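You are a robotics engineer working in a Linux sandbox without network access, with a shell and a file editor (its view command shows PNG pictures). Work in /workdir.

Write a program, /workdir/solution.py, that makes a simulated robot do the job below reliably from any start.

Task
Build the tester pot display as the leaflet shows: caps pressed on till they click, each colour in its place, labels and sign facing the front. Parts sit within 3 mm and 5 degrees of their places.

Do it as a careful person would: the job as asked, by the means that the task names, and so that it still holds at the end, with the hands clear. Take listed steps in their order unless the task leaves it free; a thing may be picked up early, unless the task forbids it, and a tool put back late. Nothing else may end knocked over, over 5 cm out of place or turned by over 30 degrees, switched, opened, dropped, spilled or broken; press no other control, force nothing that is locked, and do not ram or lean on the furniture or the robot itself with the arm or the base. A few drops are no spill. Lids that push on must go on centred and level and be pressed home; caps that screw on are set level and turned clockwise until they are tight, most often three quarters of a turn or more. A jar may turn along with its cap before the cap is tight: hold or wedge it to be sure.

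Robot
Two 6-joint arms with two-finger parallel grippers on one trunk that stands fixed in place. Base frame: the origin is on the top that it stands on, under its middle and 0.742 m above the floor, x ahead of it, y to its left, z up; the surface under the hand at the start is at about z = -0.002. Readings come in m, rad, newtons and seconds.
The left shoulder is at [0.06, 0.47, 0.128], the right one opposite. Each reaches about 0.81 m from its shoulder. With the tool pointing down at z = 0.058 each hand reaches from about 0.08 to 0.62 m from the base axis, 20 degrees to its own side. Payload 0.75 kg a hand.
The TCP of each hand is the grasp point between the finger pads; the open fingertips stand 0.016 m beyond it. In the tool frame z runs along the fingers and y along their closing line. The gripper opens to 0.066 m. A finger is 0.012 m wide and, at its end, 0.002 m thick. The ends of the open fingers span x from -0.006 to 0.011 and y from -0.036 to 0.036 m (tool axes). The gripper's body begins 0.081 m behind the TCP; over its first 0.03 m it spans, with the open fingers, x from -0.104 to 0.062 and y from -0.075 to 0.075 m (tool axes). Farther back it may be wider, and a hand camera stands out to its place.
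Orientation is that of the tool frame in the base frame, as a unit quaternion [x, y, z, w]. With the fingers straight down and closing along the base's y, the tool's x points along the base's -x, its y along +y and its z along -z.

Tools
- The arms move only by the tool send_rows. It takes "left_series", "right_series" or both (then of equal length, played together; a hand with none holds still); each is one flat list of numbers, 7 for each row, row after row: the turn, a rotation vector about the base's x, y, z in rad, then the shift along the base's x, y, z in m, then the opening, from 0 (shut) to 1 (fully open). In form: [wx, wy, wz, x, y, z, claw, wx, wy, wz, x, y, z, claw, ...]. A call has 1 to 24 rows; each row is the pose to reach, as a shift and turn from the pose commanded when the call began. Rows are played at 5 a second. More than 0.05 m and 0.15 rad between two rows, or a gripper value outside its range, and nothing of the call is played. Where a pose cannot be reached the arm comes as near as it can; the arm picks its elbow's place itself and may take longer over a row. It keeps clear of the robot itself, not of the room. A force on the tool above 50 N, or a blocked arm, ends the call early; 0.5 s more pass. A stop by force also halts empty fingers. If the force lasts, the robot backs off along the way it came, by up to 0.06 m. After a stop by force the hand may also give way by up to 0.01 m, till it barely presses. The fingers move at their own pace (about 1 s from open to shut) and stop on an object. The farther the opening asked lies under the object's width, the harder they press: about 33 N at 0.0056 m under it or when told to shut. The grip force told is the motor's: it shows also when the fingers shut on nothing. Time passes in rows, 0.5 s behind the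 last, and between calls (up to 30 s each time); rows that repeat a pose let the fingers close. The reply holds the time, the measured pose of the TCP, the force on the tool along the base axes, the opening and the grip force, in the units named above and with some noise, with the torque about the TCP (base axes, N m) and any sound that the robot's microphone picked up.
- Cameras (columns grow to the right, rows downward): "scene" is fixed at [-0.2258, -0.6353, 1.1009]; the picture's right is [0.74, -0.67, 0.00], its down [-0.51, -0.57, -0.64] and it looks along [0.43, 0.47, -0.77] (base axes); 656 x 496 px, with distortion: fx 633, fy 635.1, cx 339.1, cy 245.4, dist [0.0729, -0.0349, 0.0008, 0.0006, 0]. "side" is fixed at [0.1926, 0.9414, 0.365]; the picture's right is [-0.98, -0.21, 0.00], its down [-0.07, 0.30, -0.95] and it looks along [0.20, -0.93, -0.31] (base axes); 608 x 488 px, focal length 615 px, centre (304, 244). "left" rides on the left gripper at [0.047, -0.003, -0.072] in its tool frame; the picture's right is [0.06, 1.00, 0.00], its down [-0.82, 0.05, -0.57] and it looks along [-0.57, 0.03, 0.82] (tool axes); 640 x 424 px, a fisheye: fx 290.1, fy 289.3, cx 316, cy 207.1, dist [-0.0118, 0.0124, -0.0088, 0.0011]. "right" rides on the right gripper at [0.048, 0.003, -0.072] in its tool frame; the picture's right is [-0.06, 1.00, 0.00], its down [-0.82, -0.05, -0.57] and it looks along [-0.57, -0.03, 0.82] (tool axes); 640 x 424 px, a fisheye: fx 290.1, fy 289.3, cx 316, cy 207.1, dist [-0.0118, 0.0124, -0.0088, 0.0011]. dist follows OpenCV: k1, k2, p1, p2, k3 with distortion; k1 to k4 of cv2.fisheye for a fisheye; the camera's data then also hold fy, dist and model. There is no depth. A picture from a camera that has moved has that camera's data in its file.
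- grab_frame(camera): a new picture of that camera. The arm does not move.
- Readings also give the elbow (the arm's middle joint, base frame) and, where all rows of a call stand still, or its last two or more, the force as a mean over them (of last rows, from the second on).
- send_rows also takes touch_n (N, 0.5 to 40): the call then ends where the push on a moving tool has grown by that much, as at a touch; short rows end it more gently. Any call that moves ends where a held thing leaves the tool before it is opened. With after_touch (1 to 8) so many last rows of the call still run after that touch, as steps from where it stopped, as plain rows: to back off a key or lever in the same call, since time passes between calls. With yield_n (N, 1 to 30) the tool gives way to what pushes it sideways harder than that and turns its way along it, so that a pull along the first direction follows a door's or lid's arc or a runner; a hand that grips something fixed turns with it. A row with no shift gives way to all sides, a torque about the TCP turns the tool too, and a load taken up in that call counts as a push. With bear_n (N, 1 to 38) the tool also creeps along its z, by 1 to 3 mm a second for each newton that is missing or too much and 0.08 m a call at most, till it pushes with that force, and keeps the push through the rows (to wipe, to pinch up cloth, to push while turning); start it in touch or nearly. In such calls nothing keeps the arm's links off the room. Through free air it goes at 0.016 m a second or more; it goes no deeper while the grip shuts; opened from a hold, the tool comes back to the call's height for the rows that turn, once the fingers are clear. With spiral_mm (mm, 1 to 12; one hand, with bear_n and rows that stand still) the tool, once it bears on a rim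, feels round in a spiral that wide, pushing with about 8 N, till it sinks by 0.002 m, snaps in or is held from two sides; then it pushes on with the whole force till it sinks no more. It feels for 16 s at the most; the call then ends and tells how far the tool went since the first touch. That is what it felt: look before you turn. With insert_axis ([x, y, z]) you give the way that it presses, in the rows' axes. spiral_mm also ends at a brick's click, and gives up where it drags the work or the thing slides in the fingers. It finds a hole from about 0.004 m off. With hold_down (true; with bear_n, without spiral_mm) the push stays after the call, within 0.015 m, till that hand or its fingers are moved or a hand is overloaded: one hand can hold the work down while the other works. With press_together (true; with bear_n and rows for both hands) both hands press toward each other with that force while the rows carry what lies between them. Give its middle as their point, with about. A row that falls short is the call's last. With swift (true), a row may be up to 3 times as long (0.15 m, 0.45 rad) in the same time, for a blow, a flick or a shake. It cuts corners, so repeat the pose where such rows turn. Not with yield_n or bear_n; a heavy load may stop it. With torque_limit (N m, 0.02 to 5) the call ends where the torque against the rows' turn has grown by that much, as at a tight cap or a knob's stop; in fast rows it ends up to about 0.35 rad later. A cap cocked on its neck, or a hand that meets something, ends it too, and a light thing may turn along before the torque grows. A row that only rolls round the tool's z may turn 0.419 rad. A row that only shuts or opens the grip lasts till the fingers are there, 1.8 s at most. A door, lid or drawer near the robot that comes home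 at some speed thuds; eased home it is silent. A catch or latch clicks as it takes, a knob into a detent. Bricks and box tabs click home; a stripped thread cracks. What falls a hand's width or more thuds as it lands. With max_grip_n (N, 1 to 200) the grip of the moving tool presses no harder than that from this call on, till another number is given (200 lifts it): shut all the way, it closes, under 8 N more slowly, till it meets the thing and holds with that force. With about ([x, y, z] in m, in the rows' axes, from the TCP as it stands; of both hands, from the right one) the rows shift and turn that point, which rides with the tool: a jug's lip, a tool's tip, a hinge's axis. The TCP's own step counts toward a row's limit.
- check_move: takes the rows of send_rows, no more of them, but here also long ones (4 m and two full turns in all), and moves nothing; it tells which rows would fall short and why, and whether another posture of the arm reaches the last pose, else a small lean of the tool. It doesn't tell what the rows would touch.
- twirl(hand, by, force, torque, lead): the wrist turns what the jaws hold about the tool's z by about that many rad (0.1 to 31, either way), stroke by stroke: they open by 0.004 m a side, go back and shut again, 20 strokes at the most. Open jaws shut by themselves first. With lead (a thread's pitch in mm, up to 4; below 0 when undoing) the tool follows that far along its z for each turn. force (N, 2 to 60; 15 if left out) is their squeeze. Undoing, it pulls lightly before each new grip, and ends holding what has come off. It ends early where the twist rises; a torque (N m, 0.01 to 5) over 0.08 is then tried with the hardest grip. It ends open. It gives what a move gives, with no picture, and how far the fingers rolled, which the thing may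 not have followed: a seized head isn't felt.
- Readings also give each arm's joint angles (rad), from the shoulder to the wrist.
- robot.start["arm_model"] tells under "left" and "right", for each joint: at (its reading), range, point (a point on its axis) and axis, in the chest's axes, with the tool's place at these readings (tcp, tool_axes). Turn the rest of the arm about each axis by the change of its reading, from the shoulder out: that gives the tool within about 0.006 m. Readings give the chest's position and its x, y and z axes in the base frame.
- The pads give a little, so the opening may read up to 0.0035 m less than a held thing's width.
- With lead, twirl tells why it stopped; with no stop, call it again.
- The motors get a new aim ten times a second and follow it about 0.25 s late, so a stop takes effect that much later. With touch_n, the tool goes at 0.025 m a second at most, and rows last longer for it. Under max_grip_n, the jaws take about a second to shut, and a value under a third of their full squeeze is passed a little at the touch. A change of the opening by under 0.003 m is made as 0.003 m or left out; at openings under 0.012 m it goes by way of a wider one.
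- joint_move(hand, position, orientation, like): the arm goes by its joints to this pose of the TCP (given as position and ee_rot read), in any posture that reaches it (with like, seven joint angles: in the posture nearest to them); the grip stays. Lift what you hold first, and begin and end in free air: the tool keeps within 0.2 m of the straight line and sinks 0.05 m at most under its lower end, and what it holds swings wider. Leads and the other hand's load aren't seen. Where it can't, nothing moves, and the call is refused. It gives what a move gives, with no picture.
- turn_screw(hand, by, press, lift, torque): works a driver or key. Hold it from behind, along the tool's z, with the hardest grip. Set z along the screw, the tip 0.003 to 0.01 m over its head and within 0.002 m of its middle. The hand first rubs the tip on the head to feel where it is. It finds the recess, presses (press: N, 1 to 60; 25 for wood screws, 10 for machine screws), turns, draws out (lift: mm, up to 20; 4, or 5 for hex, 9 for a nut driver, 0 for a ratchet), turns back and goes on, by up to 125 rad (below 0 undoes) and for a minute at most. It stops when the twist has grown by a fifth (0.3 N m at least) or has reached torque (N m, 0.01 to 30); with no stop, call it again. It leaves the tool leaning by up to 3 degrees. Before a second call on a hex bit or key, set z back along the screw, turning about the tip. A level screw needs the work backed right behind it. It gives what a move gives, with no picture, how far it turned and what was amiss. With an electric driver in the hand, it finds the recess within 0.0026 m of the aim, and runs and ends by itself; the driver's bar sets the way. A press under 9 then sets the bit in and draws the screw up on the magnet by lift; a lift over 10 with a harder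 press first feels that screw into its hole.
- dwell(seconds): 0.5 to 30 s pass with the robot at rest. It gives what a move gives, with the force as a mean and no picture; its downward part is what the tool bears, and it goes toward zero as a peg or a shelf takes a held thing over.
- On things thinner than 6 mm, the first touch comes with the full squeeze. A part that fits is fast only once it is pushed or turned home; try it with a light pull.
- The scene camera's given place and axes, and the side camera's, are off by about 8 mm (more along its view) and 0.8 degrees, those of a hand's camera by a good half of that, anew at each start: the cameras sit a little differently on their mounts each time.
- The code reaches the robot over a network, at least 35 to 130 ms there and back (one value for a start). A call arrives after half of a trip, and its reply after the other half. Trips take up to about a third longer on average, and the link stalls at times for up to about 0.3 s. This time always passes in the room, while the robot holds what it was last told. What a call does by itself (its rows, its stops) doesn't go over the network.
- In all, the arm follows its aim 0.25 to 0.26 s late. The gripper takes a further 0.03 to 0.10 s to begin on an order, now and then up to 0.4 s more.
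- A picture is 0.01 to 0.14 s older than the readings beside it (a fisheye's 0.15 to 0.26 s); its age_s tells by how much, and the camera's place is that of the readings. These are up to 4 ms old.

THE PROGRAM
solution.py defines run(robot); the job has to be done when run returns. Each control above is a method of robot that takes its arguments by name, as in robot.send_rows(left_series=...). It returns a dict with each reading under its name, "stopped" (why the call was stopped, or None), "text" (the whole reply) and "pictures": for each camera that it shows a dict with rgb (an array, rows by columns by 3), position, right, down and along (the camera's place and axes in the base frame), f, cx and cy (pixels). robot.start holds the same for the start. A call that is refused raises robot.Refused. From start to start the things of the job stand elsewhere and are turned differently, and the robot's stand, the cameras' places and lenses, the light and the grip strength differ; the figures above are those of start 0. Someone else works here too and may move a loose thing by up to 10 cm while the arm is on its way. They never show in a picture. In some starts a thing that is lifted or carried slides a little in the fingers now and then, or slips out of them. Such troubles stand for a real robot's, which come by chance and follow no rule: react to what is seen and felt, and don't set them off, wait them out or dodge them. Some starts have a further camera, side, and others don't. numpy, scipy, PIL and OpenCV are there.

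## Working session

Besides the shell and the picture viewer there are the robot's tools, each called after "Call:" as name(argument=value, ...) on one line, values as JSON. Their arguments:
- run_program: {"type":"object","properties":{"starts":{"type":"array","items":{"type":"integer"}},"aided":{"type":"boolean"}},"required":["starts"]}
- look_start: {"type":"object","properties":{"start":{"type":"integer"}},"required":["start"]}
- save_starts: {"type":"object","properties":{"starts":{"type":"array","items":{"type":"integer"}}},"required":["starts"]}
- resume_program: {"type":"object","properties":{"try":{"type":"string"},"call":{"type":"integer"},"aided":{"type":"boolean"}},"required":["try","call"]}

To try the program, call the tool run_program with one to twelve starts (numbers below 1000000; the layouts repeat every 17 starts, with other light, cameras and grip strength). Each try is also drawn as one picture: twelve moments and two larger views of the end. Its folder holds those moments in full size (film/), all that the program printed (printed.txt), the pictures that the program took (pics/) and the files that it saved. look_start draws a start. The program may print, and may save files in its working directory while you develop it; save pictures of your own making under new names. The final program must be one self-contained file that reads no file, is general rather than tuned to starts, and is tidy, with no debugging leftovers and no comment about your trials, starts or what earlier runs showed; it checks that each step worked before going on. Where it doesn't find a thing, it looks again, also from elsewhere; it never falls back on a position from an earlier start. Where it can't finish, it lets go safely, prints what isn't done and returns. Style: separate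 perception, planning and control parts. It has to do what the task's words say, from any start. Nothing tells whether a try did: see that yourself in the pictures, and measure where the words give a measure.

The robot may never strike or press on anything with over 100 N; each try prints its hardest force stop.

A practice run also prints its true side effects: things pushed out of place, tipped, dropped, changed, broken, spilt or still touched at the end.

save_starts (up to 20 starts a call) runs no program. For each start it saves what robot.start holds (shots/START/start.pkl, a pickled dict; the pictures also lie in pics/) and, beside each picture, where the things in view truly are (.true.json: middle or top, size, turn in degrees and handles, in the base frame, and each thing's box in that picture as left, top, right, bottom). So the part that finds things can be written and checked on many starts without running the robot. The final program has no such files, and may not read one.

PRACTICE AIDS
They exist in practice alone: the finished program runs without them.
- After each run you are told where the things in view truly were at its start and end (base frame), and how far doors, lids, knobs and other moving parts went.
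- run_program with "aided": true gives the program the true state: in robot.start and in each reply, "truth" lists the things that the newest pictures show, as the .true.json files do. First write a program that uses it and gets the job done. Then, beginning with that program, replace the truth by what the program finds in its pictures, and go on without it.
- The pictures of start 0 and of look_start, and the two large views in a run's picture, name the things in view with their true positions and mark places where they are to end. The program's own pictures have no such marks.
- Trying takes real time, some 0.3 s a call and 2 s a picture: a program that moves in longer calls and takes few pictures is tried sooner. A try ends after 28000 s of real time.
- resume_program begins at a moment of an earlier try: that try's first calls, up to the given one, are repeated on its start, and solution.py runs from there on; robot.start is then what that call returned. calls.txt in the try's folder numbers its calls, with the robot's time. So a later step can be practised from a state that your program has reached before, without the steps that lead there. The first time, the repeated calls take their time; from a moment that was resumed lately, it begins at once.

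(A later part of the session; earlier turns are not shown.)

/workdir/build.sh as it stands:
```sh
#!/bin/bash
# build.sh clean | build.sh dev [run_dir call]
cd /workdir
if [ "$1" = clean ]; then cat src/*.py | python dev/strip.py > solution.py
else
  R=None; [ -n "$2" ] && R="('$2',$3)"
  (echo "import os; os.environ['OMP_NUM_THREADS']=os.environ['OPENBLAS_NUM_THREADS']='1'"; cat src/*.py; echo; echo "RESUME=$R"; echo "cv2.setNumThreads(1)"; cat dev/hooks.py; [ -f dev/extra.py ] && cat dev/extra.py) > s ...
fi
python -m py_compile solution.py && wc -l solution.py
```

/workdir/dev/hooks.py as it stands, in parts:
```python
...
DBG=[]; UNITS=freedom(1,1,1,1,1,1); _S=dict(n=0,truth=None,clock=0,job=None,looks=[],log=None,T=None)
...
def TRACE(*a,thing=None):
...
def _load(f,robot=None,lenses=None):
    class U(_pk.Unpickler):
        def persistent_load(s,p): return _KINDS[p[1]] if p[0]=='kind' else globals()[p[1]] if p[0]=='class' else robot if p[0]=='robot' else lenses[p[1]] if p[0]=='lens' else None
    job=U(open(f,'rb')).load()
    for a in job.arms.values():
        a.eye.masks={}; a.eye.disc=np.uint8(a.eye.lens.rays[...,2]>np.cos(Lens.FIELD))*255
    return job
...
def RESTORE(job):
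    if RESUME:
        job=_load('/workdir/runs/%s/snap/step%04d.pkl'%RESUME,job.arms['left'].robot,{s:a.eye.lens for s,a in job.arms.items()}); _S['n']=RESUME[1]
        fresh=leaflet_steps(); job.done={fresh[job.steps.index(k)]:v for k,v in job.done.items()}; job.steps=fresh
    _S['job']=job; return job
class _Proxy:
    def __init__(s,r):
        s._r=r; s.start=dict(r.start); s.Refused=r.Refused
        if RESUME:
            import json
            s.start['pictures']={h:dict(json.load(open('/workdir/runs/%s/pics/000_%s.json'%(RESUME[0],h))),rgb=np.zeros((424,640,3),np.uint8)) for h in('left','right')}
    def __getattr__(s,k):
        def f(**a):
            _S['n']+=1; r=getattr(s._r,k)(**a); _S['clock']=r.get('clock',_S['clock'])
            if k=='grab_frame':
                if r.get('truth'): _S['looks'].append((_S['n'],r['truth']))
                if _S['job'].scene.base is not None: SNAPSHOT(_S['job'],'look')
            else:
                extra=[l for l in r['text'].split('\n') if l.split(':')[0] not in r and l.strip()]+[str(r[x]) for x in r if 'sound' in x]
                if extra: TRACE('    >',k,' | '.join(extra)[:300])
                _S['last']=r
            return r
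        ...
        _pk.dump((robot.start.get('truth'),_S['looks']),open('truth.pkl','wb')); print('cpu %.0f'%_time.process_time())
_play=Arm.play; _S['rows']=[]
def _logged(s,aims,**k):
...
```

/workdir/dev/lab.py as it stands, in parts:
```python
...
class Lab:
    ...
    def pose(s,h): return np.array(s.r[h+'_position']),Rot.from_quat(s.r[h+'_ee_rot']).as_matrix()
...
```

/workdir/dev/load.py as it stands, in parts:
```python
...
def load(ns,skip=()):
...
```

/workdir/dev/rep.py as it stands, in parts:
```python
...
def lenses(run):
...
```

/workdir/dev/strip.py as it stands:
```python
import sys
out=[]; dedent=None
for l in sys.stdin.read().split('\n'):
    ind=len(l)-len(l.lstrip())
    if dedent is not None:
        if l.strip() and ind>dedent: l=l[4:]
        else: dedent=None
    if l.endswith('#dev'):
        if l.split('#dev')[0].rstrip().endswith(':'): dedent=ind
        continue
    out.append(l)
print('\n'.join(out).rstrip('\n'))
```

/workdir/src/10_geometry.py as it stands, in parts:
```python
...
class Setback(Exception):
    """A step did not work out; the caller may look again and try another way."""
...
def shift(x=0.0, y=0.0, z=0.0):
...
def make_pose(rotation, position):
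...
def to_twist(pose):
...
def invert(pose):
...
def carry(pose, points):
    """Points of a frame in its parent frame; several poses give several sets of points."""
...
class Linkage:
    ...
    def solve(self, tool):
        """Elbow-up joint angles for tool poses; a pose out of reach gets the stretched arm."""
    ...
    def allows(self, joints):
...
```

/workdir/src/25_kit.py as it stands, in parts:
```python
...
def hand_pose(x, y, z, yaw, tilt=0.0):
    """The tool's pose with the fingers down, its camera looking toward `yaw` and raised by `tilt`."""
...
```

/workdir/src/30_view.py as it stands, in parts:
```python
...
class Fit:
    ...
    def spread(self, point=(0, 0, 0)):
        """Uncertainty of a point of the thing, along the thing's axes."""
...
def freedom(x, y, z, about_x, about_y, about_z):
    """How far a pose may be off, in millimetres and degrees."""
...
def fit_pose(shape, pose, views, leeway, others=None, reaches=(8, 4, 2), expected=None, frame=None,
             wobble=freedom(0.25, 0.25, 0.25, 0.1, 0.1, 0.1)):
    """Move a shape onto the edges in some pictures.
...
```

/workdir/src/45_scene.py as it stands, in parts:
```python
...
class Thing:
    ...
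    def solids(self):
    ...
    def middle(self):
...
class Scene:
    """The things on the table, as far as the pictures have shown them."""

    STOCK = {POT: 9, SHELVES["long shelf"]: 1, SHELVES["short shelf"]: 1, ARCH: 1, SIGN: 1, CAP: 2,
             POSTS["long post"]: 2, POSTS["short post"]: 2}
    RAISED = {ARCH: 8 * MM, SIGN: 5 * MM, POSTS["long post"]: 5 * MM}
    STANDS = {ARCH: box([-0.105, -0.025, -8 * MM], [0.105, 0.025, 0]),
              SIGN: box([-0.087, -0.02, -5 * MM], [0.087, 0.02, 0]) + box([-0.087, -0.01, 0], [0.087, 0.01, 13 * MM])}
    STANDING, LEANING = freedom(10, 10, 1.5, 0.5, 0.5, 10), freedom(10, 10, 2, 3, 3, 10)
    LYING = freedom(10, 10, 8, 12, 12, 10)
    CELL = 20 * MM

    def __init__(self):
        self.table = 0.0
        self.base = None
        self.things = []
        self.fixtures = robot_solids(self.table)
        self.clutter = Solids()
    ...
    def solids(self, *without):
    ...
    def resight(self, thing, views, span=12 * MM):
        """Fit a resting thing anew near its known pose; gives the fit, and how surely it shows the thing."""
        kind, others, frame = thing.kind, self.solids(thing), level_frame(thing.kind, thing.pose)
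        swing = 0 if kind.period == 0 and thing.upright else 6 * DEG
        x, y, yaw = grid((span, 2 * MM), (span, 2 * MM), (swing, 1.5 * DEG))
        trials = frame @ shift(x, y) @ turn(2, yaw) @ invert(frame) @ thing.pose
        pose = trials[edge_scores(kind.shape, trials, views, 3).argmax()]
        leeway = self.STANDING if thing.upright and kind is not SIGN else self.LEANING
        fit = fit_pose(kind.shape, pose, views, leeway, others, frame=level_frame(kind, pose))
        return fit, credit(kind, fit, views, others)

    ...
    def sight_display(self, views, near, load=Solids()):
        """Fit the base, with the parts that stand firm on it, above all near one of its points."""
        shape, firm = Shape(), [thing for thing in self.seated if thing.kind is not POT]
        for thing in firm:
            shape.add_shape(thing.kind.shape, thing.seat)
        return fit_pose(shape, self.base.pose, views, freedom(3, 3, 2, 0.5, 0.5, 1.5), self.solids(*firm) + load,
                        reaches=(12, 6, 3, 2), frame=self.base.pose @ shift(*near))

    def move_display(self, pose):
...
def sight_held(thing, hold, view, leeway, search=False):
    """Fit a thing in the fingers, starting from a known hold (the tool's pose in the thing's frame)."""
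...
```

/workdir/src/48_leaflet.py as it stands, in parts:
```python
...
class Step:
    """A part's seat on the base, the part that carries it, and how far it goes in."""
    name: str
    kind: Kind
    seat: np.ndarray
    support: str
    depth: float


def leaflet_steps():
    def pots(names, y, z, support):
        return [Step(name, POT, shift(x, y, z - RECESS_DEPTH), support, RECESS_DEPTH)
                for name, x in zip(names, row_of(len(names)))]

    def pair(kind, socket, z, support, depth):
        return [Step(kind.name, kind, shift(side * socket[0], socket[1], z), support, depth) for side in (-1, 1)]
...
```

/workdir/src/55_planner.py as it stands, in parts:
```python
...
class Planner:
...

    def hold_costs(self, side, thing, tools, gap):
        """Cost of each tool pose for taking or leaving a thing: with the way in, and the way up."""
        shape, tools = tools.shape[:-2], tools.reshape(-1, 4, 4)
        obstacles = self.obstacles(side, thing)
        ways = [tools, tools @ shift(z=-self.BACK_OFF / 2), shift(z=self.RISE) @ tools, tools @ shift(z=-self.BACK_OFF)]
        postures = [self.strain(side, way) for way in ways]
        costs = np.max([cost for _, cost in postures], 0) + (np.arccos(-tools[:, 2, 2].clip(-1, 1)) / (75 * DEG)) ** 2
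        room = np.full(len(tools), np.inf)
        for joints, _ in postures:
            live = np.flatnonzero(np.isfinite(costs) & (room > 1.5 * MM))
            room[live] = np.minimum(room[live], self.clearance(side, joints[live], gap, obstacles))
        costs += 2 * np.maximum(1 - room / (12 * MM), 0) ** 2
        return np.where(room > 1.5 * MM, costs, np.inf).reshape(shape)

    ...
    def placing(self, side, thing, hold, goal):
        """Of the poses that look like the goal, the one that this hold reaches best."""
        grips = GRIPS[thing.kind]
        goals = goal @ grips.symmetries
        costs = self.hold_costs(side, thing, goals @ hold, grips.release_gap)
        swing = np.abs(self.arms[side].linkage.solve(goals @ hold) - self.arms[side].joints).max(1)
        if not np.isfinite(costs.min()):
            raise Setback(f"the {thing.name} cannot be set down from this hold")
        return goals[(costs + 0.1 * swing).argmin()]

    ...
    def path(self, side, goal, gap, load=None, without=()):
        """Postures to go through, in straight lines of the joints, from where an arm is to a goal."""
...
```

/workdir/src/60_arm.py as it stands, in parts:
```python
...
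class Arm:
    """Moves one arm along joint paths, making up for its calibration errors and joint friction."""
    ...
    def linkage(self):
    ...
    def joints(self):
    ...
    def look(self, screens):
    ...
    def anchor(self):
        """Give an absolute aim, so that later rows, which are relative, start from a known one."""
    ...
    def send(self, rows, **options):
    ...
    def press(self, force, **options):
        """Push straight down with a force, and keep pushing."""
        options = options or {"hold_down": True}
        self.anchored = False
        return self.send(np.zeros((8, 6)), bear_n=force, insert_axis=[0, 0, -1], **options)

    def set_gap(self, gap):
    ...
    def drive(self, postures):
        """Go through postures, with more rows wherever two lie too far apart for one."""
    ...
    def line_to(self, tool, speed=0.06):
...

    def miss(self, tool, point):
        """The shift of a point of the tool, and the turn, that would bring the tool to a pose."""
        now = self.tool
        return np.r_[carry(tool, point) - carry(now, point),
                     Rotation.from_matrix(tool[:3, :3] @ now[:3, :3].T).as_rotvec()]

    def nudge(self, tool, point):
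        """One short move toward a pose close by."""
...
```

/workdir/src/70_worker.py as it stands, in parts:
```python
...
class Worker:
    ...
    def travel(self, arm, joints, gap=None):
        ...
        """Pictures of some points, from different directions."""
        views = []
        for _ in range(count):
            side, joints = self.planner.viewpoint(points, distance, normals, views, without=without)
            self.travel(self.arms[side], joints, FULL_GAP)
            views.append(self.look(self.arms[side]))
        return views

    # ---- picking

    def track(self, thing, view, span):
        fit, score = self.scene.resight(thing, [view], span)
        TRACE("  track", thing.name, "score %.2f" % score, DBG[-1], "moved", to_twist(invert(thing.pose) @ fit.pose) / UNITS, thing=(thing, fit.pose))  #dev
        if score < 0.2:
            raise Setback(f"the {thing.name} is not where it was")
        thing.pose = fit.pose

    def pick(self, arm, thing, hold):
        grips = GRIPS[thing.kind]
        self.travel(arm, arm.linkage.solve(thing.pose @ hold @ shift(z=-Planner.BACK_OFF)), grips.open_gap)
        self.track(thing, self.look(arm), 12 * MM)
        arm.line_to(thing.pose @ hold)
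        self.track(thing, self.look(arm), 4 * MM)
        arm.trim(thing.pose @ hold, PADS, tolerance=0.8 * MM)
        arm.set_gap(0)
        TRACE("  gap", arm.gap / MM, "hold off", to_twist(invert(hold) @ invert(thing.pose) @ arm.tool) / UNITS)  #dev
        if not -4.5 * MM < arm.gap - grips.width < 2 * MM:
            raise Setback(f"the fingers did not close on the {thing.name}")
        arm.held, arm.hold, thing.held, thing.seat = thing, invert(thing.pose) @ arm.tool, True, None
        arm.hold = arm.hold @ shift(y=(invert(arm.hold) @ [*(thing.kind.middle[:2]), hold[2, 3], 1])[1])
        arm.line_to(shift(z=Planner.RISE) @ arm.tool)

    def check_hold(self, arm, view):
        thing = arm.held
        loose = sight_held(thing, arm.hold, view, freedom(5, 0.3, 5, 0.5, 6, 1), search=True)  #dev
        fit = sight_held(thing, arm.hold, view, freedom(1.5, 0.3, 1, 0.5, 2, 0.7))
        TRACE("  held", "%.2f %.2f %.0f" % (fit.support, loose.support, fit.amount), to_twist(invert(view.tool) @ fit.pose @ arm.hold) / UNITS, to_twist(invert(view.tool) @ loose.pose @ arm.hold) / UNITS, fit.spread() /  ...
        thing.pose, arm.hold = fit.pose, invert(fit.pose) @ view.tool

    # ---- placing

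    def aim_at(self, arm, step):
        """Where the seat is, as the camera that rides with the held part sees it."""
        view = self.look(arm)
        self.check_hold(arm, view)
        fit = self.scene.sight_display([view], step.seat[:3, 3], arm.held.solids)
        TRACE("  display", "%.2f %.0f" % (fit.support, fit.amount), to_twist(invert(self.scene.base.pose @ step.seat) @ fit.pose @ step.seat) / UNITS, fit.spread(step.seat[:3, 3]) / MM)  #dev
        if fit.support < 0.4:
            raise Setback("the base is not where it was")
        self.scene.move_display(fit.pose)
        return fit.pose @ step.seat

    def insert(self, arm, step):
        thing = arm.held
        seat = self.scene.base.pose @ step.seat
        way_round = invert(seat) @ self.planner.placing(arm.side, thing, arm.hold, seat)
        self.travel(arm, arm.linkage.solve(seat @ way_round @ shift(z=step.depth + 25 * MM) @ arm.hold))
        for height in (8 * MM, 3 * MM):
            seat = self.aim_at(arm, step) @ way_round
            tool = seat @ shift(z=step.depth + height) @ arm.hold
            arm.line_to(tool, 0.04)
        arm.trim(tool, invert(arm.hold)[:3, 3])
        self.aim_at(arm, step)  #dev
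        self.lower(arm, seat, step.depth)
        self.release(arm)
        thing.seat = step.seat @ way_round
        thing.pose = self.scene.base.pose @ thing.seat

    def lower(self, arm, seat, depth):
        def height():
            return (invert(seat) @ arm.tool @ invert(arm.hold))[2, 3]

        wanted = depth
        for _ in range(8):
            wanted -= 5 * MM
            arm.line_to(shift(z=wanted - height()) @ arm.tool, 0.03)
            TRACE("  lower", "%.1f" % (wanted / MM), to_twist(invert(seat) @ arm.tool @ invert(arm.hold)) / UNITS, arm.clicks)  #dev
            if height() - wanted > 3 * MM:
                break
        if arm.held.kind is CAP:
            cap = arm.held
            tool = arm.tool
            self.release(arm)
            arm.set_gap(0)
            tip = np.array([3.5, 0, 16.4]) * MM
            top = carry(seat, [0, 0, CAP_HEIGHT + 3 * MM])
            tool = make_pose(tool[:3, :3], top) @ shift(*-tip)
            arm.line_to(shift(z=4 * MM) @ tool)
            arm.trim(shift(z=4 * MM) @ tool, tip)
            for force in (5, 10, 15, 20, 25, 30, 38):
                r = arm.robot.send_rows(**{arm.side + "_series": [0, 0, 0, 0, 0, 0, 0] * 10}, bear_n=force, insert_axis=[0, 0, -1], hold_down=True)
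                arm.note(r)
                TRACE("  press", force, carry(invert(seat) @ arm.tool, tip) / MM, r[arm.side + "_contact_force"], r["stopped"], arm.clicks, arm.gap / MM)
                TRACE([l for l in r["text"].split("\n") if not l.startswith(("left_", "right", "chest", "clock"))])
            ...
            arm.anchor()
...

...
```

```bash
cd /workdir && ls shots/1 shots/1/pics && python - <<'EOF'
p='dev/hooks.py'; s=open(p).read()
s=s.replace("""            s.start['pictures']={h:dict(json.load(open('/workdir/runs/%s/pics/000_%s.json'%(RESUME[0],h))),rgb=np.zeros((424,640,3),np.uint8)) for h in('left','right')}
""","""            f='/workdir/runs/%s/lenses.pkl'%RESUME[0]
            P=_pk.load(open(f,'rb')) if _os.path.exists(f) else _pk.load(open('/workdir/shots/%s/start.pkl'%RESUME[0].split('start')[1],'rb'))['pictures']
            s.start['pictures']={h:dict(P[h],rgb=np.zeros((424,640,3),np.uint8)) for h in('left','right')}
        _pk.dump({h:{k:v for k,v in s.start['pictures'][h].items() if k!='rgb'} for h in('left','right')},open('lenses.pkl','wb'))
""")
s=s.replace("        a.eye.masks={};","        a.__dict__.setdefault('drift',np.zeros(6)); a.__dict__.setdefault('anchored',True)\n        a.eye.masks={};")
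s=s[:s.index("_play=Arm.play")]
open(p,'w').write(s)
p='src/60_arm.py'; s=open(p).read()
a=s.index('    def miss(')
s=s[:a]+'''    def nudge(self, tool):
        """One short move to a pose close by."""
        self.drive([self.linkage.solve(tool)])

    def settle(self, tool, points, across, upward, tries=6):
        """Nudge until some points of the tool are within these tolerances of their places."""
        for _ in range(tries):
            misses = carry(self.tool, points) - carry(tool, points)
            TRACE("  settle", misses / MM)  #dev
            if np.linalg.norm(misses[:, :2], axis=1).max() < across and np.abs(misses[:, 2]).max() < upward:
                break
            self.nudge(tool)
'''
s=s.replace('''        options = options or {"hold_down": True}
        self.anchored = False
        return self.send(np.zeros((8, 6)), bear_n=force, insert_axis=[0, 0, -1], **options)
''','''        lag, self.anchored = self.joints - self.aim, False
        stopped = self.send(np.zeros((8, 6)), bear_n=force, insert_axis=[0, 0, -1], **(options or {"hold_down": True}))
        self.aim = self.joints - lag
        return stopped
''')
open(p,'w').write(s)
p='src/70_worker.py'; s=open(p).read()
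a=s.index('    # ---- picking')
s=s[:a]+'''    # ---- picking

    def track(self, thing, view, span):
        fit, score = self.scene.resight(thing, [view], span)
        TRACE("  track", thing.name, "score %.2f" % score, DBG[-1], "moved", to_twist(invert(thing.pose) @ fit.pose) / UNITS)  #dev
        if fit.support < 0.42:
            raise Setback(f"the {thing.name} is not where it was")
        thing.pose = fit.pose

    def pick(self, arm, thing, hold):
        grips = GRIPS[thing.kind]
        self.travel(arm, arm.linkage.solve(thing.pose @ hold @ shift(z=-Planner.BACK_OFF)), grips.open_gap)
        self.track(thing, self.look(arm), 12 * MM)
        arm.line_to(thing.pose @ hold)
        self.track(thing, self.look(arm), 4 * MM)
        arm.settle(thing.pose @ hold, PADS[None], 1.0 * MM, 1.2 * MM)
        arm.set_gap(0)
        TRACE("  gap", arm.gap / MM, "hold off", to_twist(invert(hold) @ invert(thing.pose) @ arm.tool) / UNITS)  #dev
        if not -4.5 * MM < arm.gap - grips.width < 2 * MM:
            raise Setback(f"the fingers did not close on the {thing.name}")
        arm.held, arm.hold, thing.held, thing.seat = thing, invert(thing.pose) @ arm.tool, True, None
        arm.hold = arm.hold @ shift(y=(invert(arm.hold) @ [*(thing.kind.middle[:2]), hold[2, 3], 1])[1])
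        arm.line_to(shift(z=Planner.RISE) @ arm.tool)

    def check_hold(self, arm, view):
        thing = arm.held
        loose = sight_held(thing, arm.hold, view, freedom(5, 0.3, 5, 0.5, 6, 1), search=True)  #dev
        fit = sight_held(thing, arm.hold, view, freedom(1.5, 0.3, 1, 0.5, 2, 0.7))
        TRACE("  held", "%.2f %.2f %.0f" % (fit.support, loose.support, fit.amount), to_twist(invert(view.tool) @ fit.pose @ arm.hold) / UNITS, to_twist(invert(view.tool) @ loose.pose @ arm.hold) / UNITS, fit.spread() / MM, thing=(thing, fit.pose))  #dev
        thing.pose, arm.hold = fit.pose, invert(fit.pose) @ view.tool

    # ---- placing

    def aim_at(self, arm, step):
        """Where the seat is, as the camera that rides with the held part sees it."""
        view = self.look(arm)
        self.check_hold(arm, view)
        fit = self.scene.sight_display([view], step.seat[:3, 3], arm.held.solids)
        TRACE("  display", "%.2f %.0f" % (fit.support, fit.amount), to_twist(invert(self.scene.base.pose @ step.seat) @ fit.pose @ step.seat) / UNITS, fit.spread(step.seat[:3, 3]) / MM)  #dev
        if fit.support < 0.4:
            raise Setback("the base is not where it was")
        if fit.spread()[:2].max() < 0.5 * MM:
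            self.scene.move_display(fit.pose)
        return fit.pose @ step.seat

    def insert(self, arm, step):
        thing = arm.held
        seat = self.scene.base.pose @ step.seat
        way_round = invert(seat) @ self.planner.placing(arm.side, thing, arm.hold, seat)
        self.travel(arm, arm.linkage.solve(seat @ way_round @ shift(z=step.depth + 25 * MM) @ arm.hold))
        for height in (8 * MM, 2 * MM):
            seat = self.aim_at(arm, step) @ way_round
            tool = seat @ shift(z=step.depth + height) @ arm.hold
            arm.line_to(tool, 0.04)
        arm.settle(tool, carry(invert(arm.hold), step.feet), 0.7 * MM, 1.5 * MM)
        self.lower(arm, step, seat)
        tool = arm.tool
        self.release(arm)
        thing.seat = step.seat @ way_round
        thing.pose = self.scene.base.pose @ thing.seat
        if thing.kind is CAP:
            self.press_cap(arm, thing, tool, seat)

    def lower(self, arm, step, seat):
        def height():
            return (invert(seat) @ arm.tool @ invert(arm.hold))[2, 3]

        stalls = 0
        while stalls < 3 and height() > -1 * MM:
            before, drift = height(), arm.drift
            arm.nudge(seat @ shift(z=before - 4 * MM) @ arm.hold)
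            TRACE("  lower", to_twist(invert(seat) @ arm.tool @ invert(arm.hold)) / UNITS, np.array(_S["last"][arm.side + "_contact_force"]))  #dev
            stalls = (stalls + 1) * (before - height() < 1.5 * MM)
            if stalls:
                arm.drift = drift
                if height() < 1.5 * MM:
                    break
        if height() > 1.5 * MM and arm.held.kind is not CAP:
            seen = self.aim_at(arm, step)
            TRACE("  STUCK", carry(invert(seen) @ arm.tool @ invert(arm.hold), step.feet) / MM)  #dev
            stopped = arm.press(8, spiral_mm=2)
            TRACE("  spiral", stopped, to_twist(invert(seat) @ arm.tool @ invert(arm.hold)) / UNITS)  #dev
            seen = self.aim_at(arm, step)
            TRACE("  after", carry(invert(seen) @ arm.tool @ invert(arm.hold), step.feet) / MM)  #dev

    def press_cap(self, arm, cap, tool, seat):
        arm.set_gap(0)
        tips = np.array([[-1.3, 0, 16.4], [8.5, 0, 16.4]]) * MM
        slope = tool[2, 0]
        tip = tips.mean(0) + np.clip(-slope / 0.1, -1, 1) * (tips[1] - tips.mean(0)) * 0.8
        tool = make_pose(tool[:3, :3], carry(seat, [0, 0, CAP_HEIGHT + 8 * MM])) @ shift(*-tip)
        arm.line_to(tool)
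        arm.settle(tool, tip[None], 1.0 * MM, 2 * MM)
        for force in (5, 10, 15, 20, 25, 30, 38):
            stopped = arm.press(force)
            TRACE("  press", force, carry(invert(seat) @ arm.tool, tip) / MM, np.array(_S["last"][arm.side + "_contact_force"]), stopped, arm.clicks)  #dev
            view = self.look(arm)
            fit = self.scene.sight_display([view], cap.seat[:3, 3])
            TRACE("   true", carry(invert(fit.pose @ cap.seat) @ view.tool, tips) / MM)  #dev
            if stopped:
                break
        arm.line_to(shift(z=40 * MM) @ arm.tool)
        arm.anchor()

    def release(self, arm):
        thing = arm.held
        thing.pose = arm.tool @ invert(arm.hold)
        arm.line_to(shift(z=1 * MM) @ arm.tool)
        arm.set_gap(GRIPS[thing.kind].release_gap)
        arm.held, thing.held = None, False
        arm.line_to(arm.tool @ shift(z=-Planner.BACK_OFF))
        if not arm.anchored:
            arm.anchor()
        self.look(arm)  #dev
'''
open(p,'w').write(s)
p='src/48_leaflet.py'; s=open(p).read()
s=s.replace('''    depth: float

''','''    depth: float

    @property
    def feet(self):
        """The points of the part that first meet its seat."""
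        half = {SHELVES["long shelf"]: SHORT_SOCKET[0], SIGN: SIGN_SIZE[0] / 2}.get(self.kind, LONG_SOCKET[0])
        return np.zeros((1, 3)) if self.kind.period == 0 else np.array([[-half, 0, 0], [half, 0, 0]])

''',1)
open(p,'w').write(s)
p='src/55_planner.py'; s=open(p).read()
s=s.replace("def hold_costs(self, side, thing, tools, gap):","def hold_costs(self, side, thing, tools, gap, least=2.5 * MM):").replace("room > 1.5 * MM","room > least")
s=s.replace("goals @ hold, grips.release_gap)","goals @ hold, grips.release_gap, least=-MM)")
open(p,'w').write(s)
p='src/45_scene.py'; s=open(p).read()
s=s.replace("leeway = self.STANDING if thing.upright and kind is not SIGN else self.LEANING","leeway = self.SETTLED if thing.upright and kind is not SIGN else self.LEANING")
s=s.replace("    LYING = freedom(10, 10, 8, 12, 12, 10)","    SETTLED, LYING = freedom(10, 10, 0.4, 0.3, 0.3, 10), freedom(10, 10, 8, 12, 12, 10)").replace("freedom(10, 10, 2, 3, 3, 10)","freedom(10, 10, 1, 3, 3, 10)")
s=s.replace("freedom(3, 3, 2, 0.5, 0.5, 1.5)","freedom(1.5, 1.5, 1, 0.3, 0.3, 0.7)")
open(p,'w').write(s)
EOF
./build.sh dev 014_start1 265
```

```text
shots/1:
pics
start.pkl

shots/1/pics:
000_left.json
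000_left.png
000_left.true.json
000_right.json
000_right.png
000_right.true.json
000_scene.json
000_scene.png
000_scene.true.json
000_side.json
000_side.png
000_side.true.json
2186 solution.py
```

Call:
resume_program(try="014_start1", call=265, aided=true)

```text
start 1: the program ran to its end; ended at 777 s after 217 calls; force stops 0; side effects: show post3 is still touched; picture: runs/020_start1/film.png
truly, at the start (base frame, m): display base middle [0.247, 0.014, 0.011], turned 95.0 degrees; short post middle [0.34, -0.421, 0.036], turned -58.0 degrees; short post middle [0.486, -0.404, 0.036], turned -17.0 degrees; long post middle [0.364, -0.358, 0.069], turned -89.0 degrees; long post middle [0.424, -0.357, 0.069], turned -89.0 degrees; long shelf middle [0.381, -0.195, 0.003], turned 0.0 degrees; short shelf middle [0.114, -0.248, 0.003], turned 171.0 degrees; sign arch middle [0.471, 0.319, 0.046], turned -89.0 degrees; header sign middle [0.556, -0.291, 0.038], turned -93.0 degrees; red tester pot middle [0.303, 0.326, 0.024], turned -68.0 degrees; orange tester pot middle [0.379, 0.399, 0.024], turned -114.0 degrees; yellow tester pot middle [0.102, 0.173, 0.024], turned 3.0 degrees; green tester pot middle [0.304, 0.392, 0.024], turned -86.0 degrees; teal tester pot middle [0.166, 0.33, 0.024], turned -81.0 degrees; blue tester pot middle [0.39, 0.178, 0.024], turned -162.0 degrees; purple tester pot middle [0.237, 0.246, 0.024], turned -111.0 degrees
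truly, at the end (base frame, m): display base middle [0.247, 0.014, 0.011], turned 95.0 degrees; short post middle [0.253, -0.092, 0.046], turned -30.0 degrees; short post middle [0.238, 0.121, 0.047], turned 175.0 degrees; long post middle [0.029, -0.054, 0.008], turned 143.0 degrees; long post middle [0.171, 0.079, 0.114], turned -7.0 degrees; long shelf middle [0.259, 0.021, 0.077], turned 100.0 degrees; short shelf middle [0.114, -0.248, 0.003], turned 171.0 degrees; sign arch middle [0.471, 0.319, 0.046], turned -89.0 degrees; header sign middle [0.556, -0.291, 0.038], turned -93.0 degrees; red tester pot middle [0.316, -0.075, 0.044], turned 94.0 degrees; orange tester pot middle [0.312, -0.013, 0.044], turned 95.0 degrees; yellow tester pot middle [0.303, 0.051, 0.044], turned 94.0 degrees; green tester pot middle [0.298, 0.115, 0.044], turned 95.0 degrees; teal tester pot middle [0.275, -0.041, 0.107], turned 85.0 degrees; blue tester pot middle [0.265, 0.024, 0.102], turned 105.0 degrees; purple tester pot middle [0.28, 0.106, 0.092], turned 123.0 degrees
the base is not where it was
cpu 6
```

```bash
cd /workdir && cut -c1-210 runs/020_start1/trace.txt | grep -v "settle\|  go " | head -150
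```

```text
265 0s snapshot cpu 1
265 0s snapshot cpu 1
265 0s snapshot cpu 1
265 0s snapshot cpu 1
265 0s snapshot cpu 1
265 0s snapshot cpu 1
265 0s snapshot cpu 1
265 0s snapshot cpu 1
265 0s STEP cap right 1.1 False tilt 0
267 449s   track cap score 0.65 (0.77 0.55 0.67) moved [0.0 0.4 -0.0 -0.0 0.0 -0.0]
269 451s   track cap score 0.61 (0.71 0.52 0.75) moved [0.2 -0.0 0.3 0.0 0.1 -0.0]
272 454s   gap 17.9 hold off [-0.2 1.4 -1.1 -0.1 0.0 0.4]
275 459s   held 0.78 0.78 43 [0.4 0.1 -0.1 0.0 0.1 0.0] [0.4 0.1 -0.1 0.0 0.1 0.0] [0.2 0.2 0.4]
275 459s   display 0.83 256 [-0.7 0.0 -1.5 -0.0 -0.1 -0.0] [0.3 0.4 0.3]
277 461s   held 0.71 0.71 43 [0.0 -0.0 -0.1 -0.0 0.1 -0.0] [0.0 -0.0 -0.1 -0.0 0.1 -0.0] [0.3 0.2 0.5]
277 461s   display 0.88 209 [0.1 -0.4 -0.4 -0.0 -0.1 0.1] [0.3 0.3 0.3]
279 463s   lower [0.1 0.3 10.3 0.2 -0.1 -0.1] [0.3 0.6 2.3]
280 464s   lower [-0.1 -0.1 7.1 0.0 -0.0 -0.0] [0.6 1.3 2.7]
281 464s   lower [0.4 0.6 2.8 0.0 -0.0 0.0] [0.9 0.1 3.0]
282 465s   lower [1.2 2.2 1.9 0.4 -0.3 0.0] [0.9 1.5 12.5]
283 466s   lower [1.5 2.8 1.9 0.5 -0.3 0.0] [1.2 2.0 11.7]
284 467s   lower [1.7 2.8 2.1 0.5 -0.3 0.0] [0.8 2.0 13.7]
292 477s   press 5 [-0.1 1.6 20.2] [1.9 3.9 8.5] None 0
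293 477s    true [-6.0 -0.9 18.7 3.6 1.0 19.0]
294 480s   press 10 [0.2 2.1 20.2] [2.3 3.6 12.1] None 0
295 480s    true [-5.7 -0.1 18.6 3.9 1.8 18.9]
296 482s   press 15 [0.6 3.2 20.3] [0.8 2.1 17.1] None 0
297 482s    true [-5.6 1.0 18.2 4.0 2.9 18.6]
298 484s   press 20 [1.3 5.1 20.1] [-0.8 0.1 22.7] None 0
299 484s    true [-6.5 2.2 16.9 3.1 4.0 17.2]
300 486s   press 25 [2.0 6.2 20.5] [-0.1 1.4 25.4] None 0
301 486s    true [-6.4 4.0 17.1 3.2 5.9 17.4]
302 489s   press 30 [2.6 7.2 20.4] [0.8 -1.4 31.7] None 0
303 489s    true [-6.2 4.8 17.0 3.4 6.6 17.4]
304 491s   press 38 [6.6 8.9 20.6] [2.3 -1.9 42.7] None 0
305 491s    true [-2.2 6.7 16.9 7.3 8.7 17.5]
307 494s snapshot cpu 2
307 494s STEP cap right 1.7 False tilt 20
310 500s   track cap score 0.66 (0.72 0.61 0.64) moved [0.1 -0.0 -0.2 0.0 -0.0 0.0]
312 503s   track cap score 0.64 (0.69 0.60 0.69) moved [0.0 0.7 0.3 0.0 0.0 -0.0]
314 505s   gap 17.6 hold off [-1.0 -0.1 0.4 0.3 -0.1 0.0]
318 514s   held 0.63 0.61 26 [-0.2 0.0 -0.0 0.0 0.1 0.0] [-0.2 0.0 -0.0 0.0 0.8 0.0] [0.8 0.8 0.6]
318 514s   display 0.91 122 [-0.1 1.3 0.3 -0.3 0.1 0.1] [0.3 0.4 0.4]
320 516s   held 0.63 0.64 26 [0.0 0.0 -0.1 0.0 -0.1 0.0] [0.0 0.0 -0.1 0.0 -0.1 0.0] [0.8 0.8 0.6]
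320 516s   display 0.92 118 [0.2 0.2 0.5 -0.3 0.1 0.0] [0.3 0.3 0.4]
323 519s   lower [-0.1 0.5 6.5 0.1 0.1 0.1] [-1.8 -3.7 0.4]
324 520s   lower [-0.3 0.1 3.7 -0.0 0.2 0.3] [0.9 2.6 2.5]
325 520s   lower [-0.1 -1.2 1.3 -0.1 -0.1 0.1] [-0.3 2.1 3.9]
326 521s   lower [-0.9 0.2 1.5 -0.3 -0.0 -0.4] [2.6 11.2 3.6]
335 533s   press 5 [-0.2 -2.4 20.1] [0.8 6.0 7.7] None 0
336 533s    true [0.7 -0.1 20.1 -3.9 -8.1 23.6]
337 535s   press 10 [-1.4 -2.8 20.0] [1.6 8.2 11.5] None 0
338 535s    true [0.4 -0.3 20.0 -4.2 -8.1 23.7]
339 538s   press 15 [-1.4 -5.0 20.2] [0.1 7.4 16.4] None 0
340 538s    true [0.7 -3.0 19.6 -3.8 -10.8 23.5]
341 540s   press 20 [-1.9 -7.2 19.2] [0.3 3.5 19.9] None 0
342 540s    true [-0.7 -5.6 18.9 -5.2 -13.4 22.8]
343 542s   press 25 [-2.3 -11.3 19.1] [2.5 6.8 26.9] None 0
344 542s    true [-1.3 -9.8 18.8 -5.8 -17.4 22.9]
345 544s   press 30 [-2.9 -14.3 19.0] [1.8 6.4 32.3] None 0
346 544s    true [-2.0 -12.9 18.5 -6.4 -20.4 22.9]
347 546s   press 38 [-3.4 -18.7 18.4] [2.6 7.8 39.4] None 0
348 546s    true [-2.4 -17.5 18.1 -6.8 -24.9 22.7]
350 549s snapshot cpu 3
350 549s STEP teal left 0.1 False tilt 10
354 561s   track teal score 0.75 (0.91 0.77 0.42) moved [0.6 0.2 -0.0 0.0 0.0 -0.1]
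356 563s   track teal score 0.53 (0.86 0.68 0.24) moved [-0.1 0.5 0.2 0.1 -0.1 -0.2]
358 565s   gap 40.199999999999996 hold off [0.6 0.8 0.0 0.1 -0.2 0.1]
362 575s   held 0.79 0.79 42 [0.0 -0.0 0.0 0.1 -0.4 0.0] [0.0 -0.0 0.0 0.1 -0.4 0.1] [0.3 0.2 0.3]
362 575s   display 0.62 225 [0.5 0.1 0.2 -0.0 0.1 -0.1] [0.3 0.3 0.3]
364 577s   held 0.84 0.84 42 [0.0 0.0 -0.0 0.4 -0.1 0.1] [0.0 0.0 -0.0 0.4 -0.1 0.3] [0.2 0.2 0.3]
364 577s   display 0.58 223 [0.2 -0.1 0.2 -0.2 0.1 0.0] [0.3 0.3 0.3]
372 584s   lower [-1.3 -0.6 22.2 0.0 0.6 0.2] [-1.3 6.4 5.8]
373 585s   lower [-0.5 0.7 21.7 -0.1 0.4 0.1] [1.7 -4.5 17.1]
374 586s   lower [-0.5 0.8 21.7 -0.1 0.4 0.1] [1.4 -4.3 17.3]
375 586s   held 0.69 0.78 52 [-1.0 -0.0 -0.2 -0.2 3.8 -0.1] [-0.9 -0.0 -0.4 -0.6 4.2 -0.3] [0.3 0.1 0.3]
375 586s   display 0.58 219 [0.0 -0.1 0.1 0.0 0.0 0.1] [0.3 0.3 0.3]
375 586s   STUCK [-2.3 -0.7 22.5]
376 603s   spiral None [-3.1 -0.3 22.2 -2.8 2.6 -0.4]
377 603s   held 0.78 0.77 53 [-0.0 -0.0 -0.3 -0.5 1.0 -0.1] [-0.0 -0.0 -0.3 -0.5 1.0 -0.2] [0.2 0.1 0.3]
377 603s   display 0.60 216 [-0.2 -0.7 0.1 0.1 0.1 -0.0] [0.3 0.3 0.3]
377 603s   after [-3.9 -0.1 23.0]
382 609s snapshot cpu 4
382 609s STEP blue left 0.0 False tilt 0
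384 613s   track blue score 0.76 (0.85 0.68 0.73) moved [0.5 0.4 -0.1 0.4 -0.3 1.3]
386 615s   track blue score 0.71 (0.76 0.66 0.65) moved [-0.6 0.1 0.2 0.4 0.1 2.5]
389 619s   gap 40.300000000000004 hold off [0.0 0.1 -0.2 -0.2 -0.1 0.0]
392 626s   held 0.78 0.80 57 [-0.1 0.0 2.0 0.1 -1.0 0.0] [-0.1 0.0 2.2 0.1 -1.0 0.0] [0.2 0.1 0.3]
392 626s   display 0.40 236 [0.2 0.6 0.3 -0.1 0.1 -0.1] [0.3 0.3 0.3]
394 628s   held 0.78 0.78 59 [-0.0 0.1 0.2 0.2 -0.1 0.0] [-0.0 0.1 0.3 0.2 -0.1 0.0] [0.2 0.1 0.3]
394 628s   display 0.46 197 [0.0 -0.0 -0.1 0.0 0.0 -0.0] [0.3 0.3 0.3]
402 635s   lower [0.6 -0.4 16.7 -0.4 0.5 -0.1] [-2.9 4.3 8.4]
403 636s   lower [0.7 -0.5 16.7 -0.3 0.4 -0.1] [-2.5 6.3 6.3]
404 636s   lower [0.7 -0.5 16.7 -0.3 0.4 -0.1] [-2.0 6.1 5.8]
405 636s   held 0.79 0.79 61 [-0.2 -0.1 -0.2 -0.6 0.8 -0.0] [-0.2 -0.1 -0.2 -0.6 0.8 -0.0] [0.2 0.1 0.3]
405 636s   display 0.47 209 [0.5 -0.3 -0.2 0.1 0.0 -0.0] [0.3 0.3 0.3]
405 636s   STUCK [-0.5 -0.2 17.2]
406 654s   spiral None [1.8 1.6 16.2 -0.2 0.5 -1.0]
407 654s   held 0.74 0.74 62 [-0.9 -0.0 0.1 -0.6 3.6 0.1] [-0.9 -0.1 0.1 -0.6 3.6 0.1] [0.2 0.2 0.3]
407 654s   display 0.52 179 [-0.6 -0.1 -0.1 0.2 0.0 -0.2] [0.3 0.3 0.3]
407 654s   after [-0.5 0.2 16.6]
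412 659s snapshot cpu 4
412 659s STEP purple left 0.0 False tilt 0
414 662s   track purple score 0.77 (0.86 0.70 0.70) moved [-0.5 0.8 0.0 0.3 0.3 -1.6]
416 665s   track purple score 0.71 (0.82 0.64 0.48) moved [-0.1 0.4 0.1 0.3 0.0 -2.1]
418 667s   gap 40.0 hold off [-0.5 0.2 1.0 0.1 0.0 0.4]
422 678s   held 0.78 0.79 58 [0.3 -0.1 0.0 0.1 -0.3 -0.0] [0.3 -0.1 0.0 0.1 -0.3 -0.0] [0.2 0.1 0.3]
422 678s   display 0.43 144 [0.2 0.4 -0.1 0.1 -0.1 0.3] [0.4 0.4 0.4]
424 679s   held 0.76 0.76 59 [-0.2 0.2 0.1 0.2 0.4 0.0] [-0.2 0.2 0.1 0.2 0.5 0.0] [0.2 0.1 0.3]
424 679s   display 0.43 124 [-0.3 0.1 -0.5 0.2 -0.1 0.1] [0.4 0.4 0.4]
432 686s   lower [0.2 -1.2 10.8 -0.1 0.4 0.4] [2.3 0.1 17.3]
433 686s   lower [0.0 -1.4 10.6 -0.2 0.3 0.3] [2.5 0.3 21.4]
434 687s   lower [-0.2 -1.3 10.6 -0.3 0.6 0.2] [1.7 0.6 21.8]
435 687s   held 0.82 0.82 61 [-1.2 0.1 0.2 0.4 6.3 -0.1] [-1.2 0.1 0.2 0.4 6.4 -0.2] [0.2 0.1 0.3]
435 687s   display 0.48 110 [-0.3 -0.8 0.3 0.1 -0.1 -0.2] [0.4 0.4 0.4]
435 687s   STUCK [-4.2 1.7 10.7]
436 704s   spiral None [-2.5 2.3 11.3 3.7 5.1 0.5]
437 704s   held 0.82 0.81 63 [-0.2 0.0 -0.0 0.1 0.9 -0.0] [-0.2 0.0 -0.1 0.1 0.9 -0.1] [0.2 0.1 0.3]
437 704s   display 0.47 113 [-0.5 0.0 0.4 -0.0 -0.2 -0.0] [0.4 0.4 0.4]
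437 704s   after [-2.9 2.8 10.9]
442 709s snapshot cpu 5
442 709s STEP long post right 0.0 False tilt 0
445 717s   track long post score 0.48 (0.71 0.32 0.73) moved [-0.2 -0.6 0.0 -0.1 -0.1 -0.2]
447 720s   track long post score 0.57 (0.78 0.42 0.73) moved [0.0 -0.3 0.2 -0.1 -0.1 -0.3]
448 721s   gap 18.5 hold off [0.5 -0.8 1.2 -0.2 -0.0 -0.3]
451 728s   held 0.88 0.88 63 [-0.1 -0.0 0.1 -0.4 0.2 0.0] [-0.1 -0.0 0.1 -0.4 0.2 0.0] [0.2 0.2 0.4]
451 728s   display 0.43 152 [0.5 -0.1 0.5 0.1 0.2 0.2] [0.3 0.4 0.5]
453 730s   held 0.86 0.86 63 [-0.0 0.0 0.0 0.0 0.0 -0.0] [-0.0 0.0 0.1 0.0 0.0 -0.0] [0.2 0.2 0.4]
453 730s   display 0.46 141 [0.2 0.2 0.5 0.0 0.2 0.0] [0.3 0.4 0.4]
461 736s   lower [0.0 0.3 21.3 0.1 0.3 0.2] [0.4 -1.7 1.3]
462 737s   lower [0.8 -1.1 16.3 -0.1 -0.3 0.1] [-1.6 -3.9 -1.0]
463 738s   lower [-3.2 -0.3 15.6 0.1 0.4 0.1] [0.8 2.0 9.7]
464 738s   lower [-3.5 -0.3 15.6 0.1 0.5 0.1] [1.0 3.8 9.5]
465 739s   lower [-3.9 -0.3 15.5 0.0 0.6 0.1] [-0.1 0.8 9.4]
466 739s   held 0.86 0.86 63 [-0.1 0.1 -0.1 0.8 0.5 -0.0] [-0.1 0.1 -0.1 0.8 0.5 -0.0] [0.2 0.2 0.4]
466 739s   display 0.48 126 [-0.4 0.2 0.1 -0.0 0.0 -0.1] [0.3 0.4 0.5]
466 739s   STUCK [2.9 -0.8 16.0]
467 756s   spiral None [-2.0 0.2 12.1 -0.3 -0.1 0.6]
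468 756s   held 0.81 0.86 62 [0.1 -0.0 -3.2 -0.4 -0.1 0.0] [0.2 -0.0 -3.6 -0.4 -0.2 0.0] [0.2 0.2 0.4]
468 756s   display 0.49 123 [0.1 -0.2 0.0 0.0 -0.0 -0.0] [0.3 0.4 0.5]
468 756s   after [2.9 -1.6 15.6]
473 761s snapshot cpu 6
473 761s STEP long post right 0.1 False tilt 10
475 766s   track long post score 0.48 (0.70 0.33 0.69) moved [-0.3 -0.4 -0.1 -0.0 0.0 0.0]
477 768s   track long post score 0.60 (0.81 0.44 0.55) moved [0.1 -0.1 0.2 0.0 -0.1 -0.1]
479 770s   gap 18.5 hold off [-0.3 -0.0 -1.4 -0.1 -0.4 0.3]
482 777s   held 0.93 0.93 76 [0.0 0.0 -0.1 -0.2 -0.1 0.1] [0.0 0.0 -0.1 -0.2 -0.1 0.1] [0.2 0.1 0.3]
482 777s   display 0.35 135 [-0.1 0.5 -0.1 -0.0 -0.2 -0.0] [0.4 0.3 0.4]
```

View /workdir/runs/020_start1/film.png

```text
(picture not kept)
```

```bash
cd /workdir/dev && ls ../runs/020_start1/snap | grep look | head -30 | tr '\n' ' '; python rep.py 020_start1 b 288 305 330 336 348 362
```

```text
look0267.pkl look0269.pkl look0275.pkl look0277.pkl look0288.pkl look0293.pkl look0295.pkl look0297.pkl look0299.pkl look0301.pkl look0303.pkl look0305.pkl look0310.pkl look0312.pkl look0318.pkl look0320.pkl look0330.pkl look0336.pkl look0338.pkl look0340.pkl look0342.pkl look0344.pkl look0346.pkl look0348.pkl look0354.pkl look0356.pkl look0362.pkl look0364.pkl look0375.pkl look0377.pkl 
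```

View /workdir/view/a.png

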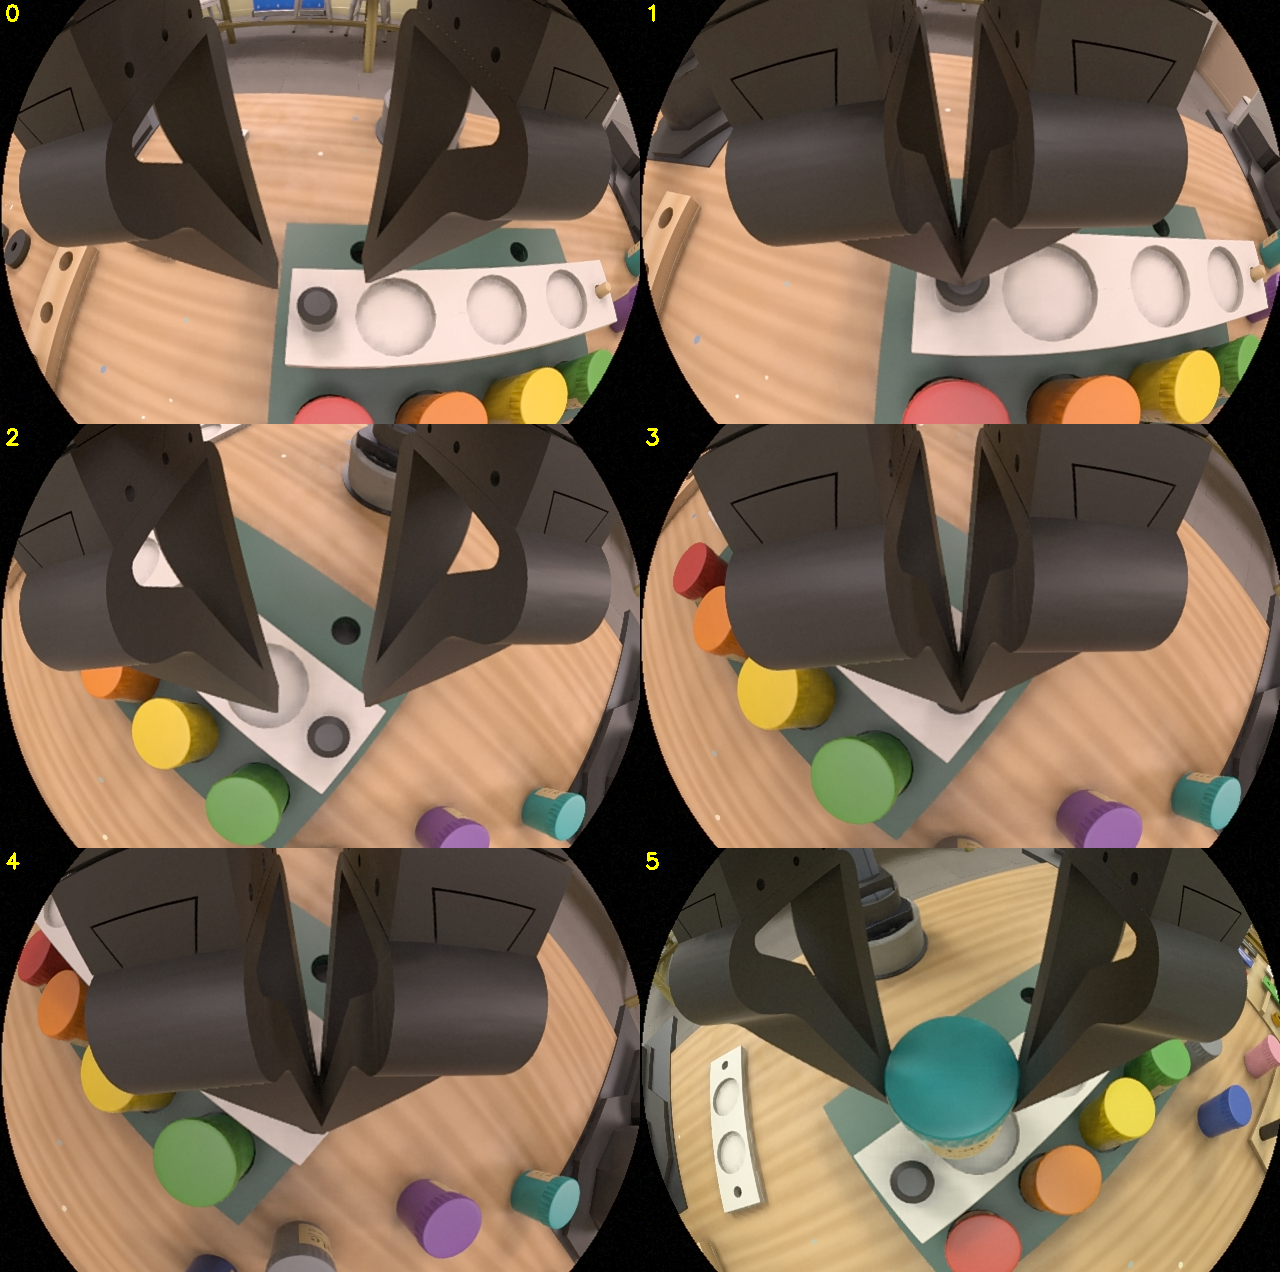

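```bash
cd /workdir && python - <<'EOF'
p='dev/hooks.py'; s=open(p).read()
s=s.replace("job=_load('/workdir/runs/%s/snap/step%04d.pkl'%RESUME,","f='/workdir/runs/%s/snap/step%04d.pkl'%RESUME\n        job=_load(f if _os.path.exists(f) else f.replace('/step','/look'),")
s=s.replace("            if k=='grab_frame':","            if _S.get('verbose'): print('---',_S['n'],k,{x:y for x,y in a.items() if 'series' not in x},[x for x in r if not x.startswith(('left_','right_','chest'))],'\\n'.join(l for l in r['text'].split('\\n') if not l.startswith(('left_','chest','right_ee','right_joint','right_elbow','right_finger'))))\n            if k=='grab_frame':")
open(p,'w').write(s)
EOF
cat > dev/extra.py <<'EOF'
def _exp(self):
    _S['verbose']=1
    arm=self.arms['right']; step=[s for s in self.steps if s.kind is CAP][0]
    seat=self.scene.base.pose@step.seat
    cap=min(self.scene.of(CAP),key=lambda c:np.linalg.norm(c.pose[:3,3]-seat[:3,3])); cap.pose=seat
    above=arm.joints.copy(); R=arm.tool[:3,:3]
    out=np.arctan2(*(seat[:2,3]-arm.linkage.shoulder[:2])[::-1])
    side=arm.linkage.solve(hand_pose(*carry(seat,[0,0,.01]),out+np.pi*0,-0.0)@shift(z=-.05))
    T=hand_pose(*carry(seat,[0,0,.012]),out,75*DEG)@shift(-.02,0,-.05); side=arm.linkage.solve(T); TRACE('side',side,arm.linkage.allows(side))
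    def measure():
        self.go(arm,side,FULL_GAP); v=self.look(arm)
        d=self.scene.sight_display([v],step.seat[:3,3]); f=fit_pose(CAP.shape,d.pose@step.seat,[v],freedom(.5,.5,3,2,2,1),self.scene.solids(cap))
        TRACE('CAP',f.support,to_twist(invert(d.pose@step.seat)@f.pose)/UNITS)
    tip=np.array([3.5,0,16.4])*MM
    measure()
    for force in (8,14,20,28):
        self.go(arm,above,0); tool=make_pose(R,carry(seat,[0,0,CAP_HEIGHT+7*MM]))@shift(*-tip)
        arm.line_to(tool); arm.settle(tool,tip[None],1*MM,2*MM)
        st=arm.press(force); TRACE("  press", force, carry(invert(seat) @ arm.tool, tip) / MM, np.array(_S["last"][arm.side + "_contact_force"]), st)
        arm.line_to(shift(z=30*MM)@arm.tool,.03); arm.anchor(); measure()
    self.go(arm,above,36*MM); tool=make_pose(R,carry(seat,[0,0,12.5*MM]))@shift(*-PADS)
    arm.line_to(tool); arm.settle(tool,PADS[None],1*MM,1*MM); arm.set_gap(0); self.look(arm); arm.line_to(shift(z=9*MM)@arm.tool,.02); self.look(arm)
Job.build=_exp
EOF
./build.sh dev 020_start1 288
```

```text
2211 solution.py
```

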